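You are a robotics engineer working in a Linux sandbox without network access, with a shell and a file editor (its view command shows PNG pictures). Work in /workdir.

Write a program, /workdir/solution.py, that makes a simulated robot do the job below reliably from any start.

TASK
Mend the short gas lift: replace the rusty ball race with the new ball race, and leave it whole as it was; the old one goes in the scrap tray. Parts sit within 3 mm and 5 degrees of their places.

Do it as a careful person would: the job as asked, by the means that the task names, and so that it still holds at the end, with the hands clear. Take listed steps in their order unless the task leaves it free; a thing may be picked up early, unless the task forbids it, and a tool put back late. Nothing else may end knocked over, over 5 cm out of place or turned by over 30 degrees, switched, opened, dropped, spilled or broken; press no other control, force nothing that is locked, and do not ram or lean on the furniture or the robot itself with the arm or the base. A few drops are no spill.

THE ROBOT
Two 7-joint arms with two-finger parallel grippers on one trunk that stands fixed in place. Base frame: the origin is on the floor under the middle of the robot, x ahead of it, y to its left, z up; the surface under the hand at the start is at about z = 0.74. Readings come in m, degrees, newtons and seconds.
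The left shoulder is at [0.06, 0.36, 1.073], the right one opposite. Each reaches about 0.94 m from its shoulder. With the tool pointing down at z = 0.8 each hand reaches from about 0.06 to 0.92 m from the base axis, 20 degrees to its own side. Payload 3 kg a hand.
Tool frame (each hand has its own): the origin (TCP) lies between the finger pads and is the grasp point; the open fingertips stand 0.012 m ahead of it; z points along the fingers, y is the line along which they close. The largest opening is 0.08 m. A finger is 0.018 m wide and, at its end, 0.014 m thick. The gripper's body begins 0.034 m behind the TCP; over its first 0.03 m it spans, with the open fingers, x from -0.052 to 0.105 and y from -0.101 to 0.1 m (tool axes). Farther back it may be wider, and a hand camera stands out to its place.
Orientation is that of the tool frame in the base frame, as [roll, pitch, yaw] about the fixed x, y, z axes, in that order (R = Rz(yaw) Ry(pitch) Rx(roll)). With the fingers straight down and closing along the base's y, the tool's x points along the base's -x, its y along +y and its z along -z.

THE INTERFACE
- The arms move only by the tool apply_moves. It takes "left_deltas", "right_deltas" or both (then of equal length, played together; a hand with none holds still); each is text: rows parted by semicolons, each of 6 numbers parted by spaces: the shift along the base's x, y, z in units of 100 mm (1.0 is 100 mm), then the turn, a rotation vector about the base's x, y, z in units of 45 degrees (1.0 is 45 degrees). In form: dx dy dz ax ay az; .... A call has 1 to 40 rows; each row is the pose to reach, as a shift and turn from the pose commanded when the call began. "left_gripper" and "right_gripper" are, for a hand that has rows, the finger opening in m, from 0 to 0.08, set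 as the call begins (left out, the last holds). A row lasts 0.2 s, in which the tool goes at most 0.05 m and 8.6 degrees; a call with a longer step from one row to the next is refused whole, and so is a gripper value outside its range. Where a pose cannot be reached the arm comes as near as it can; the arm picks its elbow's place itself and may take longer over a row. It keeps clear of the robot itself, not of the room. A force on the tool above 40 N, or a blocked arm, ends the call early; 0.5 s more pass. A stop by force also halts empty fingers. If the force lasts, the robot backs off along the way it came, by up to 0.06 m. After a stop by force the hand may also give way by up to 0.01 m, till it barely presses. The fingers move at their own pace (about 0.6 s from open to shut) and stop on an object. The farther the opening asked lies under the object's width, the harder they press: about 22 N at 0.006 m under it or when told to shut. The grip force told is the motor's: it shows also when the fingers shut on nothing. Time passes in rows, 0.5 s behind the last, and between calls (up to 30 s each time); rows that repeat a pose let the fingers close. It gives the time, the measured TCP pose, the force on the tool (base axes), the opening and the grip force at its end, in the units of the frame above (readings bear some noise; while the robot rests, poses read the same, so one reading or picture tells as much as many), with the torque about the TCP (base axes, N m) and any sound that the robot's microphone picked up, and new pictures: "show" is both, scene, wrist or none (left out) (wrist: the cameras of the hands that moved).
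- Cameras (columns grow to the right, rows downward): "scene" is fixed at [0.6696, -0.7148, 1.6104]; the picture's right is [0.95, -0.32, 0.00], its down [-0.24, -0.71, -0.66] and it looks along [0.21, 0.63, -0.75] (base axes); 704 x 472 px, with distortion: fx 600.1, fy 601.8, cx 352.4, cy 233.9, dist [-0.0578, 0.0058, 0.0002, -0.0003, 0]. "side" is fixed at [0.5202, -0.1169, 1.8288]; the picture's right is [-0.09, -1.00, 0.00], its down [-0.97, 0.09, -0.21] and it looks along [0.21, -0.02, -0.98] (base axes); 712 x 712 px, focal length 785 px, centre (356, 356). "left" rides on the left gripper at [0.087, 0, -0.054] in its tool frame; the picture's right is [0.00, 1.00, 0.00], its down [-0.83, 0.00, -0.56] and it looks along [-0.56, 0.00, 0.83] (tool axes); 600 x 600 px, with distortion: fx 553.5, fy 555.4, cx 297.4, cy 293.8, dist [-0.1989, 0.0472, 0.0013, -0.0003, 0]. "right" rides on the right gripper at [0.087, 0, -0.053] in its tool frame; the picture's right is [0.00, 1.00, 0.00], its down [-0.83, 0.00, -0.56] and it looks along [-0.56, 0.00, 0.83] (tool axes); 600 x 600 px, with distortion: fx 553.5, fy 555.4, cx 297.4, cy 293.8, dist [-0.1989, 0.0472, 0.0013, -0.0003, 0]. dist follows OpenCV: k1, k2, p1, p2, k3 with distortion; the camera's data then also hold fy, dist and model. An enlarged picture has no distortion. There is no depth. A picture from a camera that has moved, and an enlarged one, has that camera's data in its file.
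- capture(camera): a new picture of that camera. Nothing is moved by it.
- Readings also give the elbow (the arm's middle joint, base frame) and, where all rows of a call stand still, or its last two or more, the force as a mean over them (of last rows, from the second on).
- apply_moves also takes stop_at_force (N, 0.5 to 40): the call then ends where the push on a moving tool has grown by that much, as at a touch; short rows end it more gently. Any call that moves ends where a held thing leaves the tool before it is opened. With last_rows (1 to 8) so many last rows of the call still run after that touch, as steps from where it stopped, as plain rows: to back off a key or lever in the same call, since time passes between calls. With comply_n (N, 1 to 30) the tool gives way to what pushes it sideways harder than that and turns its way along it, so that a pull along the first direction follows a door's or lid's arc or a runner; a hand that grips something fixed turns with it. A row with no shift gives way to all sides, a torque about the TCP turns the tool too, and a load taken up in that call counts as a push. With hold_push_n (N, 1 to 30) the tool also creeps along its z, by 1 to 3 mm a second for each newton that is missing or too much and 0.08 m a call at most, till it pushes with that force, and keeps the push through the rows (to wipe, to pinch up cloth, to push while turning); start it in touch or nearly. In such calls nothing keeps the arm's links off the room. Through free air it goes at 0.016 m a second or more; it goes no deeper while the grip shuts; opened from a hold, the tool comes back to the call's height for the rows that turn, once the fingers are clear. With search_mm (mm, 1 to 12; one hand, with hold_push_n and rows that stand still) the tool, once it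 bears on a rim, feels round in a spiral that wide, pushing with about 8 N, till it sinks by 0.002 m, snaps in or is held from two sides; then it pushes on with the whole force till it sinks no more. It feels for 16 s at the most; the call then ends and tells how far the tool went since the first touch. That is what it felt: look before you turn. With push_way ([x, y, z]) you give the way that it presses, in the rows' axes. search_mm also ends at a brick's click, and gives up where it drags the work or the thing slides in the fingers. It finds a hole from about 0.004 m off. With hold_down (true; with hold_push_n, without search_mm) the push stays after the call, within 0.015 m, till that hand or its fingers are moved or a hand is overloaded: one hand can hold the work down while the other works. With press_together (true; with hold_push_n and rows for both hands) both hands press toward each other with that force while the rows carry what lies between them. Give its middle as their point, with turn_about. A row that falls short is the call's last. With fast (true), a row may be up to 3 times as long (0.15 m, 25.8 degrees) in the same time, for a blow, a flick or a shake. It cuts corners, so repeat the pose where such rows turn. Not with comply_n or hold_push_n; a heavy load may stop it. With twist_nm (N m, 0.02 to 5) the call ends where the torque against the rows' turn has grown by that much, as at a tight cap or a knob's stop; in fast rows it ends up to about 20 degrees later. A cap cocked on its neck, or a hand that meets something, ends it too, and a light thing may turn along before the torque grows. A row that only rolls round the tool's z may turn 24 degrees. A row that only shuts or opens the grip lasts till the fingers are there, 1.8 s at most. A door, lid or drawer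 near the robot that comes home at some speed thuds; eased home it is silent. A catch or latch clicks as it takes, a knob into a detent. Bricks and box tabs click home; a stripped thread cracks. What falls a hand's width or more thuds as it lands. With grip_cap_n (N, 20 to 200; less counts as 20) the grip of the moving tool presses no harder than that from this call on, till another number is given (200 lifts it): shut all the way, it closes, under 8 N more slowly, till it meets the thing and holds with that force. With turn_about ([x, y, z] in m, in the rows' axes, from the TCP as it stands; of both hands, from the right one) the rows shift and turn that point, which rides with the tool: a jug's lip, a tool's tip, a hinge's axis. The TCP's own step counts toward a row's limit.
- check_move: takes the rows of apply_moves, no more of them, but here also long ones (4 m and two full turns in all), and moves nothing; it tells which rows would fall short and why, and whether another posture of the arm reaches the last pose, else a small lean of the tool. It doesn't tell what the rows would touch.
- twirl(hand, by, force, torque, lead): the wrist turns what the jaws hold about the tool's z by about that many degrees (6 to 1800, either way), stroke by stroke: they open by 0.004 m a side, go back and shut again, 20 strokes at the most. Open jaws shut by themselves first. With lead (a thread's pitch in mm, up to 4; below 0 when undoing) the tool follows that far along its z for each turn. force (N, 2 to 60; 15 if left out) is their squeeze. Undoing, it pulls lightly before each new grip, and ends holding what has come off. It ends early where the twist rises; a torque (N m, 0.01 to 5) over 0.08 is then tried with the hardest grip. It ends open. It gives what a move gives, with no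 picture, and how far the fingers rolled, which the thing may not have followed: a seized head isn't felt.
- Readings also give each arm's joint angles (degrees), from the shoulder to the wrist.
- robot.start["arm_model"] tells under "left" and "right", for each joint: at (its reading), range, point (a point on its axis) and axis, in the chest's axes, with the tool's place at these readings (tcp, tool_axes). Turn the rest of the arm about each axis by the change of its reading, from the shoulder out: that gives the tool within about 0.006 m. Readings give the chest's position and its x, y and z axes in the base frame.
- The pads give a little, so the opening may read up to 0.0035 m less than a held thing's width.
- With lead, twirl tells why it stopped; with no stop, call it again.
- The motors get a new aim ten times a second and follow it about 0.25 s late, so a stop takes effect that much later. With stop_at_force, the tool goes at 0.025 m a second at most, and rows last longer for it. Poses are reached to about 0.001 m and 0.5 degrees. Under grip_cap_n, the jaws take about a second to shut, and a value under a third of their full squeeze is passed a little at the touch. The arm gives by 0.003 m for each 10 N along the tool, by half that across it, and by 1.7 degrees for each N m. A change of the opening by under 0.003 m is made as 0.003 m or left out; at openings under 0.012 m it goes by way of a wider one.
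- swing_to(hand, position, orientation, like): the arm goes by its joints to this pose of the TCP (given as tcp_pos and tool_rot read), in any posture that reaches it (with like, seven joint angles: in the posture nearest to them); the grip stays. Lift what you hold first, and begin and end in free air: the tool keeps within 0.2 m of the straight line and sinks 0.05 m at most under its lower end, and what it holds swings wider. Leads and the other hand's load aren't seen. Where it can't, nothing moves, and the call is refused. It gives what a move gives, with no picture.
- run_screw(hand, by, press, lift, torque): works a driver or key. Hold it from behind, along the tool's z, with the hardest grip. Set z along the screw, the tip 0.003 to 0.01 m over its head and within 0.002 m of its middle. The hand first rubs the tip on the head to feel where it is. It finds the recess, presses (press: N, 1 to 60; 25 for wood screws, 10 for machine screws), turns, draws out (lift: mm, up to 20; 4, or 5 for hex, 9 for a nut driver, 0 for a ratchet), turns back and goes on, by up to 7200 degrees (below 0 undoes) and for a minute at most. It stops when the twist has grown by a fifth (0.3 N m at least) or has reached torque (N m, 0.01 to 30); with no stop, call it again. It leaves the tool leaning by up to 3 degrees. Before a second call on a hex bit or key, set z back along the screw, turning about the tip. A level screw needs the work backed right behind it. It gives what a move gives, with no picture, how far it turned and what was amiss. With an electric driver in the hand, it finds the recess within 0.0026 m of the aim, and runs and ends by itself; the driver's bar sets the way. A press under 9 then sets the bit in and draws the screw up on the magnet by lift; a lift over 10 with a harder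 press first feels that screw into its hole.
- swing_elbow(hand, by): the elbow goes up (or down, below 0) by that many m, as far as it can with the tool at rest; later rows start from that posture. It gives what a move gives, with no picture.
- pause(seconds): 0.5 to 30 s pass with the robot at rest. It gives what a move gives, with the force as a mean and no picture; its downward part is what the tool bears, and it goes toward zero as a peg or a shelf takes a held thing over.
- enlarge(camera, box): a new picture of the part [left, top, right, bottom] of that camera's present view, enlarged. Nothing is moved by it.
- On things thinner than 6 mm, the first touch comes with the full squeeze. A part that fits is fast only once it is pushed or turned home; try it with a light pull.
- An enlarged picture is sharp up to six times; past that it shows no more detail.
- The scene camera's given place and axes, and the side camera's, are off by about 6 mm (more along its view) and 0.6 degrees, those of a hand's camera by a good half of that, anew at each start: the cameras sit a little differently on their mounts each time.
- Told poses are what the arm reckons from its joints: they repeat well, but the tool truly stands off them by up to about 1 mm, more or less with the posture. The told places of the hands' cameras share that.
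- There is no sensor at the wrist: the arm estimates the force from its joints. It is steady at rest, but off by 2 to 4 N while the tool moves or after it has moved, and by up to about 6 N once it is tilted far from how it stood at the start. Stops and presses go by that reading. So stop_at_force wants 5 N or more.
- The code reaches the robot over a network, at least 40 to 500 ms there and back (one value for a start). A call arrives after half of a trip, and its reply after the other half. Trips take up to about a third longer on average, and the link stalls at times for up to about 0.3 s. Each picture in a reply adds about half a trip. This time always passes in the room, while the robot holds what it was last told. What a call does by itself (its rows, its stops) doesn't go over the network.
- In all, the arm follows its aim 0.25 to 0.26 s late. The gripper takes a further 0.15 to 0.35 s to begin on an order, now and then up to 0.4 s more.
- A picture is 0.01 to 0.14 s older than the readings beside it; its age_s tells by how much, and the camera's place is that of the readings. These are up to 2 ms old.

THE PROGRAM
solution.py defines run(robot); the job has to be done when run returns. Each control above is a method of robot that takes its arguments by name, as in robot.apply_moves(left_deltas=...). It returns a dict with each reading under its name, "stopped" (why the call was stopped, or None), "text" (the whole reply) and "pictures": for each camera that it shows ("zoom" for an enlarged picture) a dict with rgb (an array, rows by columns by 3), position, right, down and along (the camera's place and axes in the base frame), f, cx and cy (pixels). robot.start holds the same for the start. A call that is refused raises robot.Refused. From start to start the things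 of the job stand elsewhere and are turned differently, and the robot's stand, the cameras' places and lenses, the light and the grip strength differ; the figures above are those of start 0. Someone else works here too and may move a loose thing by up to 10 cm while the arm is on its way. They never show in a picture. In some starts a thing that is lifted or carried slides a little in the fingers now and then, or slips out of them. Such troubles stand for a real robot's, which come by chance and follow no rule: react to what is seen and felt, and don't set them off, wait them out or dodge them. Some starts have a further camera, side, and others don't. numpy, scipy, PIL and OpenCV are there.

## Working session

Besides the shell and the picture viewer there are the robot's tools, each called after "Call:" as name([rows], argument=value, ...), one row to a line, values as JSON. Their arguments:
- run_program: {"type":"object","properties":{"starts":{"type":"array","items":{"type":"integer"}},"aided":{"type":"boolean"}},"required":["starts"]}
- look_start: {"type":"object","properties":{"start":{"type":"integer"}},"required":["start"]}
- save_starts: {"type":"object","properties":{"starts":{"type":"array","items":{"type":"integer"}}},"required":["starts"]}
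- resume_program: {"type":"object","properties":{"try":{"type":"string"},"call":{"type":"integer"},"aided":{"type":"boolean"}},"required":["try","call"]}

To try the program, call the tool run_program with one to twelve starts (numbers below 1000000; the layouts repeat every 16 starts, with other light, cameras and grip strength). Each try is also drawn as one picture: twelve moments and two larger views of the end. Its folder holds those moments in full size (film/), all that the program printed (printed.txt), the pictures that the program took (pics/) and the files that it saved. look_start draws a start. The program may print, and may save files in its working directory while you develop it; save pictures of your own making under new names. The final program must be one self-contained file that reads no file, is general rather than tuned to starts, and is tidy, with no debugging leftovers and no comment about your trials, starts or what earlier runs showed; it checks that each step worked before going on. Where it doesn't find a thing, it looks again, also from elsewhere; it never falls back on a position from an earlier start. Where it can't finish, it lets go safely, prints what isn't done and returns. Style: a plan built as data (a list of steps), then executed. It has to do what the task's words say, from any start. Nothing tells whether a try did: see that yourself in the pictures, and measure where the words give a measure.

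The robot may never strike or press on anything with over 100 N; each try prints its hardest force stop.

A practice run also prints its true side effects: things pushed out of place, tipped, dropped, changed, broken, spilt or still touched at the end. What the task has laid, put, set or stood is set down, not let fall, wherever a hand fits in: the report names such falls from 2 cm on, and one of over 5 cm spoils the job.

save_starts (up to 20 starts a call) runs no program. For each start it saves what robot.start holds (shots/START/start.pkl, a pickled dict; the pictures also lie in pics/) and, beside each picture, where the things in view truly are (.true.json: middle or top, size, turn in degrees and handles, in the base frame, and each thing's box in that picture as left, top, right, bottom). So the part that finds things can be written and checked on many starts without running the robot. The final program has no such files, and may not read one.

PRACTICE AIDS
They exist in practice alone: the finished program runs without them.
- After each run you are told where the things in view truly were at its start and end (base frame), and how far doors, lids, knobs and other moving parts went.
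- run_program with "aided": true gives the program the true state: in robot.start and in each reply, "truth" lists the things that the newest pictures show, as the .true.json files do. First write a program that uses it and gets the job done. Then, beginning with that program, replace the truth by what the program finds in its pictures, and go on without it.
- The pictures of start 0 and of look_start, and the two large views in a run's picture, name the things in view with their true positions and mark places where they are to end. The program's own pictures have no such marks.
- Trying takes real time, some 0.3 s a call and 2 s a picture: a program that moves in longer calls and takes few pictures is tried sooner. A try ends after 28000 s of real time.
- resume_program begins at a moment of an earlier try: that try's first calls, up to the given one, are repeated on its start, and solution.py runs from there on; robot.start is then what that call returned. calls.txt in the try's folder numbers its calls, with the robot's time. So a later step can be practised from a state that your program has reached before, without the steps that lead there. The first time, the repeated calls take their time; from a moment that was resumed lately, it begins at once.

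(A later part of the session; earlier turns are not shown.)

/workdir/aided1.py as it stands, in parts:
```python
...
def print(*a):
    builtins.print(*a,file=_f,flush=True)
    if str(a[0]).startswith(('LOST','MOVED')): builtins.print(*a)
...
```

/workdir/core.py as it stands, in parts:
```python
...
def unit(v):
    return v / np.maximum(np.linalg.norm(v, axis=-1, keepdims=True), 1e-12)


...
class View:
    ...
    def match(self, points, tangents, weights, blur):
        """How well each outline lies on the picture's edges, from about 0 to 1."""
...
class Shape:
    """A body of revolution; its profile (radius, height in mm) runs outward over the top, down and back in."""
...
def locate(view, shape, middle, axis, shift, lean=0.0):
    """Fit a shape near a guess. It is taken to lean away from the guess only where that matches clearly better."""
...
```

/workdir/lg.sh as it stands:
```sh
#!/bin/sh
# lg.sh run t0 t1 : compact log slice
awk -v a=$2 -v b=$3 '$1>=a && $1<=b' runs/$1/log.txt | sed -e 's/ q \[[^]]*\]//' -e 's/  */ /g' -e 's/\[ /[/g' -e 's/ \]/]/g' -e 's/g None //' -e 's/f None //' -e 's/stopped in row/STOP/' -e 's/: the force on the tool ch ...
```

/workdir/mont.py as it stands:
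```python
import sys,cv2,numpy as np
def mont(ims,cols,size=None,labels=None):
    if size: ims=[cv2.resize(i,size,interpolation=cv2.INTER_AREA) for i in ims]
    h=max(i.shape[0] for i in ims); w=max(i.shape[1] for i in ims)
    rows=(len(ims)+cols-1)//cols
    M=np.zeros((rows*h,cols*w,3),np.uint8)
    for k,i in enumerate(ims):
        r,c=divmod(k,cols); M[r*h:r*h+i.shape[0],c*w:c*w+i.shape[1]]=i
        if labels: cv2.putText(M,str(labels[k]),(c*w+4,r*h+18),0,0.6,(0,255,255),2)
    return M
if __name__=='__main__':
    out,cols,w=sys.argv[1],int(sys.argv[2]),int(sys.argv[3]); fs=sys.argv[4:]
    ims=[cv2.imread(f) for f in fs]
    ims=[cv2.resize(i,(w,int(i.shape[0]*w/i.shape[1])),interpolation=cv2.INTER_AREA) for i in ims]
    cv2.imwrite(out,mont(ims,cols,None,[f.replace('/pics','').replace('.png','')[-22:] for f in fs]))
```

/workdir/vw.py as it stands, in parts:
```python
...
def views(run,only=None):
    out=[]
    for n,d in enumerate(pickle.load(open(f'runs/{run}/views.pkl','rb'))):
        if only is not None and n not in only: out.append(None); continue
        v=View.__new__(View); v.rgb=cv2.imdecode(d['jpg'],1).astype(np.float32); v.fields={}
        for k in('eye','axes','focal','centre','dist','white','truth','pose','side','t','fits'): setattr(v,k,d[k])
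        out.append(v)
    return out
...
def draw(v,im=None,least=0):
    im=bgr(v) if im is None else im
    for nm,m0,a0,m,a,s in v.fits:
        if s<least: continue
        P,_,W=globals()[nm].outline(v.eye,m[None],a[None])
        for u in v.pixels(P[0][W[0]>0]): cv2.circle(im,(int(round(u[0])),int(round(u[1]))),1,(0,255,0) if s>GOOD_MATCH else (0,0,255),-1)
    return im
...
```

```bash
cd /workdir && ./lg.sh 012_start118 262 282 260 | grep -v suspect;  ./lg.sh 012_start118 142.9 235 200 | grep -v suspect | grep -v "fit v2[01] " | head -40; ./lg.sh 012_start121 200 242 200 | grep -v "suspect\|fit v31" | head -40
```

```text
 265.3 r n 19 g 0.0366 [0.7663 -0.1786 0.803] [180. -0. -180.] F [0.9, -0.3, 0.2] w 0.0363 
 265.3 fit v36 RACE [0.7646 -0.178 0.7519] [0. 0. 1.] m 0.72 d [-1.4 0. -0.1] col [-0.5 -0.51 -0.93] TRUE ball race err [0.6 -2. -0.1] tilt 0 0.3s
 265.3 plan new race rod right [0.7646 -0.178 0.7621 75. 0. 0.] 0.0s
 271.3 r n 23 g 0.0366 [0.7644 -0.1775 0.8016] [-180. 0. -105.] F [0.2, -0.3, -0.6] w 0.0363 
 271.3 fit v37 RACE [0.7643 -0.1773 0.752] [0. 0. 1.] m 0.69 d [-0.3 0.7 0.1] col [-0.48 -0.48 -0.88] TRUE ball race err [0.3 -1.3 -0.] tilt 0 0.4s
 271.3 plan new race rod right [0.7643 -0.1773 0.7622 75. 0. 0.] 0.0s
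 275.0 r n 11 f 7 [0.7643 -0.1774 0.7618] [180. -0. -105.] F [0.1, 1.2, 0.3] w 0.0363 
 276.2 r n 1 g 0.0 [0.7642 -0.1773 0.7624] [180. -0. -105.] F [0.1, 0.6, -1.0] w 0.0228 STOP 1 (right hand): the force on the tool passed its limit at 40 N (the reading 
 277.3 r n 2 [0.7642 -0.1774 0.7621] [180. -0. -105.] F [0.2, 1.2, -0.3] w 0.0228 
 279.0 r n 5 [0.7641 -0.1779 0.7971] [180. -0. -105.] F [1.3, -0.5, -2.0] w 0.0228 
 279.0 PUT new race rod bay [0.688 -0.404 0.7403]
 279.0 fit v38 RACE [0.7638 -0.1777 0.7874] [0.01 0. 1.] m 0.54 d [-0.3 0.2 0.5] col [-0.34 -0.43 -1.19] TRUE ball race err [-0.2 -0.7 0.4] tilt 0 0.3s
 142.9 r n 11 g 0.08 [0.5709 -0.1003 1.0996] [180. -0. 180.] F [1.5, -0.2, -0.5] w 0.0801 
 142.9 found tube [0.8094 -0.0343 0.7642] [0.23 -0.97 -0.01] 6s
 142.9 TAKE tube bay [0.8094 -0.0343 0.7642] [0.2336 -0.9723 -0.0088]
 142.9 plan tube bay right [0.8199 -0.078 0.7638 88.512 25. 0.] 0.5s
 156.0 r n 23 g 0.0679 [0.8199 -0.078 0.8045] [-180. 25. -91.] F [1.2, -1.8, 0.2] w 0.0681 
 156.0 fit v22 TUBE [0.8069 -0.0315 0.7651] [0.22 -0.98 0.] m 0.55 d [-2.5 2.7 0.9] col [0.07 -0.12 -1.72] TRUE outer tube err [0.9 0.5 0.1] tilt 90 0.4s
 156.0 plan tube bay right [0.8166 -0.0755 0.7652 87.467 25. 0.] 0.6s
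 160.5 r n 12 f 7 [0.8165 -0.0758 0.7651] [180. 25. -92.] F [0.6, 1.2, -0.9] w 0.0681 
 162.3 r n 1 g 0.0 [0.816 -0.0758 0.7648] [180. 25. -92.] F [0.7, 1.0, -0.7] w 0.0483 
 163.4 r n 2 [0.8161 -0.0759 0.7647] [180. 25. -92.] F [0.5, 1.0, -0.7] w 0.0483 
 165.1 r n 5 [0.816 -0.0759 0.8001] [180. 25. -92.] F [0.7, 0.4, -2.8] w 0.0483 
 165.1 PUT tube bay bay [0.8 -0.036 0.7399]
 165.1 fit v23 TUBE [0.8164 -0.0259 0.7963] [-0.01 -0.99 0.11] m 0.45 d [-1.4 5. -3.8] col [0.06 -0.1 -1.88] TRUE outer tube err [-1.6 2.1 -4.7] tilt 91 0.4s
 165.1 fit v23 TUBE [0.8195 -0.0308 0.7839] [-0.07 -0.92 0.38] m 0.33 d [2.1 6.1 6.3] col [0.06 -0.1 -1.88] 0.4s
 165.1 fit v23 TUBE [0.8182 -0.0321 0.8169] [-0.05 -0.94 -0.33] m 0.27 d [0.6 4.8 -5.7] col [0.06 -0.1 -1.87] 0.4s
 165.1 fit v23 TUBE [0.8166 -0.0475 0.7646] [-0.02 -0.5 0.87] m 0.17 d [-0.1 5.9 3.4] col [0.05 -0.08 -1.6] 0.3s
 165.1 fit v23 TUBE [0.817 -0.0469 0.8389] [-0.02 -0.5 -0.87] m 0.12 d [-0. 6.5 -0.2] col [0.06 -0.09 -1.94] 0.4s
 176.0 r n 40 [0.8011 -0.0379 0.9054] [-180. -60. 84.] F [-0.1, -1.7, -2.5] w 0.0483 
 177.7 r n 5 [0.8 -0.0357 0.8733] [-179. -65. 74.] F [0.2, -1.5, -1.5] w 0.0483 
 177.7 fit v24 TUBE [0.7985 -0.0327 0.8229] [0.02 -0.09 1.] m 0.43 d [-1.3 2.9 -5.4] col [0.02 -0. -1.38] TRUE outer tube err [-0.5 3.3 -2.1] tilt 179 0.4s
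 177.7 fit v24 TUBE [0.8072 -0.0172 0.8279] [-0.16 -0.41 0.9] m 0.30 d [1.6 -3.3 -6.5] col [0.02 -0. -1.36] 0.4s
 177.7 fit v24 TUBE [0.798 -0.0527 0.8279] [0.02 0.36 0.93] m 0.28 d [4. 4.6 -6.4] col [0.02 -0. -1.37] 0.4s
 177.7 fit v24 TUBE [0.8091 0.0001 0.8445] [-0.22 -0.84 0.5] m 0.16 d [-0.8 -1.9 -6.3] col [0.01 0.01 -1.03] 0.4s
 177.7 fit v24 TUBE [0.7895 -0.073 0.8442] [0.23 0.84 0.5] m 0.14 d [-0.3 0.3 -6.5] col [0.02 -0. -1.46] 0.4s
 183.1 r n 12 f 6 [0.8004 -0.0357 0.8403] [180. -65. 75.] F [-0.4, -1.5, 0.0] w 0.0483 STOP 11 (right hand) touch
 184.4 r n 1 g 0.0619 [0.8003 -0.0357 0.8403] [180. -65. 75.] F [-0.5, -1.6, 0.1] w 0.0624 
 185.8 r n 3 [0.8001 -0.0361 0.8801] [180. -65. 75.] F [0.6, -0.9, -1.0] w 0.0624 
 185.8 fit v25 TUBE [0.8011 -0.0328 0.792] [-0.02 -0.08 1.] m 0.55 d [0.6 2.7 -3.3] col [0.03 -0.01 -1.52] TRUE outer tube err [1.1 3.2 -1.] tilt 180 0.5s
 185.8 ==== STEP bring ('upper washer', 'bay')
 185.8 TAKE upper washer bay [0.6662 -0.0257 0.8974] [0. 0. 1.]
 185.8 plan upper washer bay right [0.6662 -0.0257 0.9075 30. 0. 0.] 0.1s
 194.5 r n 33 g 0.0452 [0.6657 -0.0258 0.9525] [180. 0. -150.] F [1.7, -0.1, -0.9] w 0.0453 
 194.5 fit v26 WASHER [0.6657 -0.0265 0.8975] [0. 0. 1.] m 0.54 d [-0.5 -0.8 0.2] col [0.03 -0.06 -0.22] TRUE thrust washer err [0.7 -1.5 0.5] tilt 0 0.4s
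 194.5 plan upper washer bay right [0.6657 -0.0265 0.9077 30. 0. 0.] 0.1s
 198.5 r n 13 f 7 [0.6662 -0.0266 0.9078] [180. 0. -150.] F [1.3, 0.6, -1.4] w 0.0453 
 200.3 r n 1 g 0.0 [0.6657 -0.0265 0.9077] [180. 0. -150.] F [0.0, 2.4, -0.8] w 0.0243 
 201.5 r n 2 [0.6657 -0.0265 0.9077] [180. 0. -150.] F [-0.1, 2.7, -0.8] w 0.0243 
 203.4 r n 6 [0.666 -0.0271 0.9531] [180. 0. -150.] F [1.1, -1.1, -0.3] w 0.0243 
 203.4 PUT upper washer bay bay [0.768 -0.324 0.7399]
 203.4 fit v27 WASHER [0.6663 -0.0272 0.943] [-0.02 -0.02 1.] m 0.56 d [0.3 -0.2 0.] col [0.06 -0.12 -0.39] TRUE thrust washer err [1.3 -1.2 -0.] tilt 1 0.4s
 204.1 r n 21 [0.4501 -0.3795 1.15] [180. 0. -180.] F [-1.1, 1.1, 0.0] w 0.0614 
 208.8 l n 18 g 0.0679 [0.7589 0.1273 0.8178] [180. 15. 148.] F [-0.3, 1.1, -0.9] w 0.0681 
 208.8 fit v29 TUBE [0.8026 0.1038 0.7831] [-0.7 0.69 0.2] m 0.18 d [6.5 -0.1 5.8] col [0. -0.01 -0.22] 0.4s
 208.8 fit v29 TUBE [0.8112 0.0987 0.7811] [-0.72 0.66 0.2] m 0.20 d [15.1 -5.1 3.7] col [0. -0.01 -0.2] 0.5s
 208.8 fit v29 TUBE [0.7577 0.1469 0.7963] [0. 0. 1.] m 0.08 d [1.1 18.3 -2.5] col [0.01 -0.02 -0.32] 0.6s
 208.8 fit v29 TUBE [0.7768 0.1317 0.803] [0. 0. -1.] m 0.07 d [20.2 3. 4.3] col [0. -0.02 -0.25] 0.6s
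 208.8 fit v29 TUBE [0.8119 0.0945 0.7776] [0.97 0.09 -0.23] m 0.23 d [4.2 -2. 6.6] col [0.01 -0.02 -0.85] 0.5s
 208.8 fit v29 TUBE [0.8114 0.0916 0.7801] [0.76 0.64 -0.14] m 0.29 d [3.7 -4.9 9.1] col [0.01 -0.01 -0.43] 0.5s
 208.8 fit v29 TUBE [0.8115 0.0916 0.7801] [0.76 0.64 -0.14] m 0.29 d [3.8 -5. 9.1] col [0.01 -0.01 -0.43] 0.5s
 208.8 fit v29 TUBE [0.8162 0.0882 0.7758] [0.29 0.96 -0.03] m 0.20 d [8.5 -8.4 4.8] col [0. -0.01 -0.35] 0.4s
 208.8 fit v29 TUBE [0.8147 0.0955 0.7799] [-0.71 0.67 0.2] m 0.19 d [7. -1.1 8.9] col [0. -0.01 -0.2] 0.4s
 208.8 fit v29 TUBE [0.827 0.0849 0.7735] [-0.72 0.66 0.21] m 0.19 d [19.3 -11.7 2.4] col [0. -0.01 -0.22] 0.4s
 208.8 fit v29 TUBE [0.8149 0.0924 0.776] [-0.97 -0.1 0.21] m 0.18 d [7.2 -4.2 4.9] col [0.01 -0.02 -0.81] 0.4s
 208.8 fit v29 TUBE [0.8116 0.0917 0.7801] [-0.76 -0.64 0.14] m 0.25 d [3.9 -4.9 9.1] col [0.01 -0.01 -0.42] 0.4s
 208.8 fit v29 TUBE [0.8076 0.0957 0.7777] [-0.76 -0.63 0.12] m 0.23 d [-0.1 -0.9 6.7] col [0. -0.01 -0.46] 0.5s
 208.8 fit v29 TUBE [0.8135 0.095 0.78] [-0.36 -0.93 0.02] m 0.20 d [5.8 -1.5 8.9] col [0. -0.01 -0.3] 0.5s
 208.8 fit v29 TUBE [0.8279 0.0769 0.776] [0.67 -0.72 -0.2] m 0.23 d [20.3 -19.7 5.] col [0. -0.01 -0.24] 0.4s
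 208.8 fit v29 TUBE [0.8278 0.0769 0.7761] [0.67 -0.72 -0.2] m 0.23 d [20.1 -19.6 5.] col [0. -0.01 -0.24] 0.5s
 208.8 SETBACK the part is not where it was
 218.0 l n 1 g 0.07 [0.7586 0.1275 0.8175] [180. 15. 148.] F [-0.1, 1.2, -1.4] w 0.071 
 219.5 l n 4 [0.7584 0.128 0.8574] [180. 15. 148.] F [0.0, 1.1, -1.3] w 0.071 
 219.5 SEARCH tube [0.7961 0.1038 0.7773]
 225.7 l n 14 g 0.08 [0.7095 0.1998 1.1007] [180. -15. -180.] F [0.7, -1.0, -0.7] w 0.0799 
 225.7 found tube [0.7994 0.0506 0.7915] [0. 0. -1.] 7s
 225.7 TAKE tube bay [0.7994 0.0506 0.7915] [0. 0. -1.]
 225.7 plan tube bay left [0.7994 0.0506 0.8365 105. -65. 0.] 1.5s
 241.6 l n 27 g 0.0679 [0.7999 0.0505 0.876] [-180. -65. -75.] F [-0.5, -0.3, -1.3] w 0.0681 
 241.6 fit v32 TUBE [0.7972 0.0515 0.7873] [0. 0. -1.] m 0.29 d [-2.2 0.9 -4.2] col [0.02 -0. -1.57] 0.6s
 241.6 fit v32 TUBE [0.7972 0.0515 0.7873] [0. 0. -1.] m 0.29 d [-2.2 0.9 -4.2] col [0.02 -0. -1.57] 0.6s
 241.6 fit v32 TUBE [0.7961 0.0492 0.7928] [0.01 0.07 1.] m 0.32 d [-3.2 -1.6 -6.] col [0.02 -0. -1.56] 0.5s
 241.6 fit v32 TUBE [0.7951 0.0591 0.7922] [-0.03 0.15 -0.99] m 0.33 d [-4.2 8.3 -6.6] col [0.02 -0. -1.56] 0.6s
 241.6 fit v32 TUBE [0.7842 0.0626 0.7631] [0.92 -0.34 0.18] m 0.25 d [-15.3 12.6 -7.9] col [0.02 -0. -1.67] 0.4s
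 241.6 fit v32 TUBE [0.8136 0.0507 0.763] [0.83 0.52 -0.21] m 0.27 d [14. 0.7 -8.] col [0.02 -0.01 -1.26] 0.5s
 241.6 fit v32 TUBE [0.8139 0.0563 0.7678] [0.65 0.73 -0.21] m 0.26 d [14.3 6.3 -3.2] col [0.02 -0. -1.36] 0.5s
 241.6 fit v32 TUBE [0.8096 0.0637 0.7711] [0.33 0.92 -0.21] m 0.25 d [10. 13.7 0.1] col [0.02 0. -1.48] 0.4s
 241.6 fit v32 TUBE [0.7903 0.0673 0.7621] [-0.75 0.63 -0.19] m 0.27 d [-9.3 17.3 -8.9] col [0.02 -0. -1.6] 0.4s
 241.6 fit v32 TUBE [0.7888 0.0674 0.766] [-0.78 0.59 -0.19] m 0.28 d [-10.8 17.4 -5.] col [0.02 -0. -1.6] 0.4s
 241.6 fit v32 TUBE [0.7842 0.0627 0.7626] [-0.92 0.34 -0.18] m 0.29 d [-15.3 12.7 -8.5] col [0.02 -0. -1.67] 0.4s
 241.6 fit v32 TUBE [0.8136 0.0518 0.764] [-0.81 -0.55 0.21] m 0.25 d [14. 1.8 -7.1] col [0.02 -0.01 -1.28] 0.4s
 241.6 fit v32 TUBE [0.8112 0.0635 0.7727] [-0.33 -0.92 0.21] m 0.23 d [11.7 13.5 1.7] col [0.02 0. -1.45] 0.4s
```

```bash
cd /workdir && cat > t16.py <<'E'
from vw import *
import sys
ims=[];lab=[]
for spec in sys.argv[1:]:
    run,ids=spec.split(':'); ids=[int(k) for k in ids.split(',')]; V=views(run,ids)
    for k in ids:
        v=V[k]; v.fits=v.fits[:1]; v.rgb=255*(v.rgb/255)**0.6; ims.append(draw(v)); lab.append(f'{run[9:]} v{k} t{v.t:.0f} m{v.fits[0][5] if v.fits else 0:.2f}')
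cv2.imwrite('v/a.png',mont(ims,4,(480,480),lab))
E
python3 t16.py 012_start121:25,26,28,31,32 012_start118:22,23,24,25 012_start120:69,70,75; ./lg.sh 012_start121 143.4 201 200 | grep -v "suspect\|fit v2[34]" | head -30
```

```text
 143.4 l n 11 g 0.08 [0.5697 0.0998 1.1003] [180. -0. -180.] F [1.3, 0.0, -1.1] w 0.0799 
 143.4 found tube [0.7841 0.0378 0.7624] [0.01 -1. 0.03] 5s
 143.4 TAKE tube bay [0.7841 0.0378 0.7624] [0.0085 -0.9995 0.031]
 143.4 plan tube bay right [0.7845 -0.0072 0.7638 -89.5122 -50. 0.] 0.8s
 153.5 l n 11 [0.4494 0.3806 1.15] [-180. 0. 180.] F [0.3, -1.2, -0.3] w 0.0799 
 159.9 r n 26 g 0.0679 [0.7852 -0.0068 0.8037] [180. -50. 91.] F [0.4, 2.7, -0.7] w 0.0677 
 159.9 fit v25 TUBE [0.779 0.0384 0.7638] [0.03 -1. -0.] m 0.59 d [-5.1 0.6 1.4] col [0.03 -0.02 -1.19] TRUE outer tube err [-1. -0.6 -1.2] tilt 90 0.4s
 159.9 plan tube bay right [0.7803 -0.0066 0.7637 -88.4291 -45. 0.] 0.7s
 164.4 r n 12 f 7 [0.7798 -0.0063 0.7636] [-180. -45. 92.] F [1.4, 2.5, -0.4] w 0.0677 
 166.2 r n 1 g 0.0 [0.7801 -0.0065 0.7638] [-180. -45. 92.] F [1.7, 2.9, -0.1] w 0.0496 
 167.3 r n 2 [0.7802 -0.0065 0.7638] [180. -45. 92.] F [1.5, 2.8, -0.4] w 0.0496 
 169.0 r n 5 [0.7802 -0.0071 0.7992] [-180. -45. 91.] F [1.6, 3.2, -2.9] w 0.0496 
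 169.0 PUT tube bay bay [0.8 0.06 0.7401]
 169.0 fit v26 TUBE [0.7785 0.0384 0.7986] [0.01 -1. 0.] m 0.26 d [-0.6 0.5 -0.9] col [0.03 -0.03 -1.14] 0.4s
 169.0 fit v26 TUBE [0.7733 0.0333 0.8175] [0.16 -0.82 -0.55] m 0.12 d [-5.9 1.6 -4.4] col [0.02 -0.01 -1.05] 0.5s
 169.0 fit v26 TUBE [0.7836 0.0261 0.7807] [-0.1 -0.92 0.38] m 0.14 d [4.3 -5.9 3.8] col [0.04 -0.03 -1.14] 0.4s
 169.0 fit v26 TUBE [0.7825 0.0176 0.8353] [-0.38 -0.58 -0.72] m 0.04 d [2.8 2.4 -3.] col [0.02 -0.02 -0.76] 0.6s
 169.0 fit v26 TUBE [0.7854 0.0133 0.7591] [-0.14 -0.47 0.87] m 0.11 d [5.7 -2.3 -1.2] col [0.04 -0.04 -1.16] 0.4s
 180.4 r n 40 [0.7988 0.0545 0.8953] [-180. 23. -132.] F [1.0, 2.0, -0.7] w 0.0496 
 182.7 r n 8 [0.8007 0.0671 0.8751] [-180. 36. -105.] F [0.0, 3.6, -1.1] w 0.0496 
 182.7 fit v27 TUBE [0.7979 0.0603 0.8307] [0.05 0.14 0.99] m 0.25 d [-1.1 0.1 0.1] col [0.04 -0.06 -1.31] 0.4s
 182.7 fit v27 TUBE [0.7879 0.044 0.8464] [0.41 0.73 0.54] m 0.14 d [-5.5 4.3 6.2] col [0.04 -0.06 -1.24] 0.5s
 182.7 fit v27 TUBE [0.8034 0.079 0.828] [-0.09 -0.34 0.93] m 0.07 d [-1.5 -3.6 -5.1] col [0.05 -0.07 -1.33] 0.4s
 182.7 fit v27 TUBE [0.7921 0.0313 0.8615] [0.24 0.9 0.36] m 0.02 d [2.3 4.8 2.5] col [0.04 -0.05 -0.72] 0.5s
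 182.7 fit v27 TUBE [0.8148 0.0952 0.844] [-0.33 -0.65 0.69] m 0.11 d [5. -5.6 -2.7] col [0.05 -0.08 -1.33] 0.4s
 188.3 r n 12 f 6 [0.8022 0.0674 0.8411] [-180. 36. -105.] F [0.9, 3.4, 0.2] w 0.0496 STOP 12 (right hand) touch
 189.6 r n 1 g 0.0619 [0.8022 0.0674 0.8411] [180. 36. -105.] F [0.8, 3.5, 0.3] w 0.0614 
 190.8 r n 3 [0.8019 0.0663 0.8809] [-180. 36. -105.] F [-0.3, 3.3, -0.7] w 0.0614 
 190.8 fit v28 TUBE [0.8 0.0578 0.7949] [0.14 0.22 0.96] m 0.42 d [-0.4 -2.6 -1.8] col [0.01 -0.01 -1.29] TRUE outer tube err [3. 5.8 1.9] tilt 180 0.5s
 190.8 fit v28 TUBE [0.7968 0.0526 0.7934] [0. 0. 1.] m 0.41 d [-3.6 -7.8 -3.3] col [0.01 -0.01 -1.28] TRUE outer tube err [-0.2 0.6 0.4] tilt 180 0.5s
```

View /workdir/v/a.png

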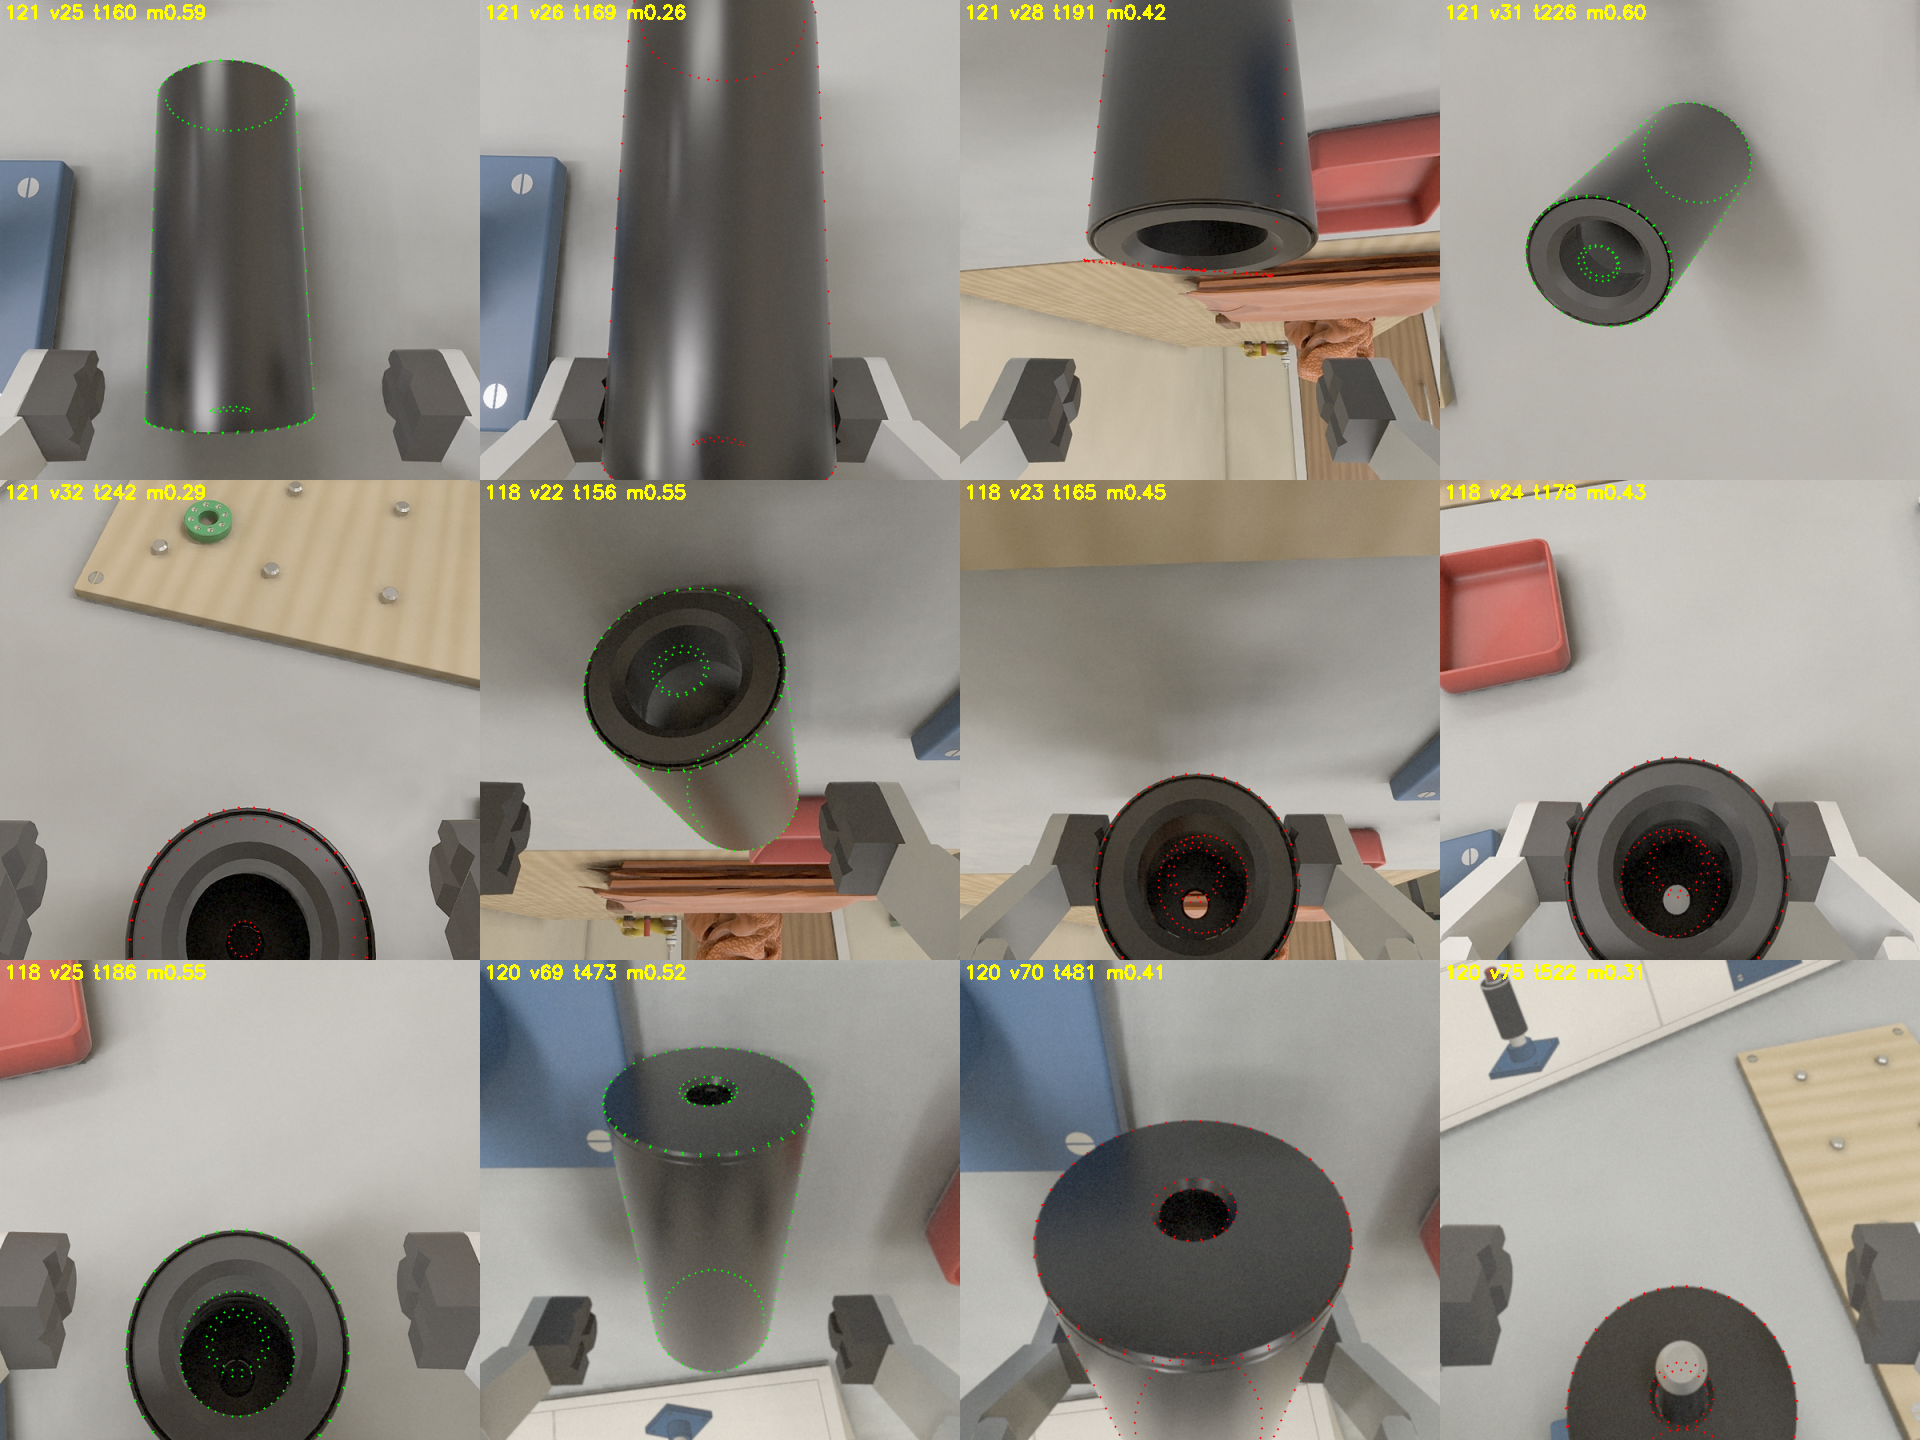

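```bash
cd /workdir && cp core.py core_v3.py && python3 - <<'E'
from vw import *
# radial edge evidence on the open end
for run,k,mid,ax in (('012_start121',31,[0.797,0.052,0.793],[0,0,-1.]),('012_start118',25,[0.800,-0.036,0.793],[0,0,-1.]),('012_start118',22,[0.8069,-0.0315,0.7651],[-.22,.975,0])):
    v=views(run,[k])[k]; ax=unit(np.array(ax))
    s=locate(v,Shape([(0,52.7),(24.95,52.7),(24.95,-52.7),(0,-52.7)]),np.array(mid),ax,.004,.1); print(s)
    u=unit(np.cross(s.axis,[.3,.9,.1])); w=np.cross(s.axis,u); t=np.linspace(0,6.283,80)[:,None]
    c=np.cos(t)*u+np.sin(t)*w; tg=-np.sin(t)*u+np.cos(t)*w
    res=[]
    for z in np.arange(-53,-44,.5):
        for r in np.arange(11,24.5,.25):
            res.append((v.match((s.middle+z/1e3*s.axis+r/1e3*c)[None],tg[None],np.ones((1,80)),1.6)[0],r,z))
    res.sort(reverse=True); keep=[]
    for m,r,z in res:
        if all(abs(r-q[1])>1.2 for q in keep): keep.append((round(float(m),2),float(r),float(z)))
    print(keep[:5])
E
```

```text
Sighting(middle=array([0.8   , 0.05  , 0.7898]), axis=array([ 0.,  0., -1.]), match=0.8637703336866818)
[(0.95, 23.75, -52.5), (0.83, 14.75, -50.0), (0.78, 17.75, -53.0), (0.5, 16.0, -48.0), (0.5, 21.75, -47.0)]
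Sighting(middle=array([ 0.8   , -0.0368,  0.7912]), axis=array([ 0.,  0., -1.]), match=0.735328274449872)
[(0.77, 23.5, -52.5), (0.66, 17.75, -53.0), (0.62, 14.5, -51.5), (0.37, 11.0, -50.5), (0.35, 12.25, -45.0)]
Sighting(middle=array([ 0.8068, -0.0309,  0.7649]), axis=array([-0.2172,  0.9761, -0.0021]), match=0.8549055375992918)
[(0.77, 23.5, -53.0), (0.65, 14.75, -50.5), (0.5, 17.75, -53.0), (0.45, 22.25, -48.0), (0.39, 16.0, -49.0)]
```

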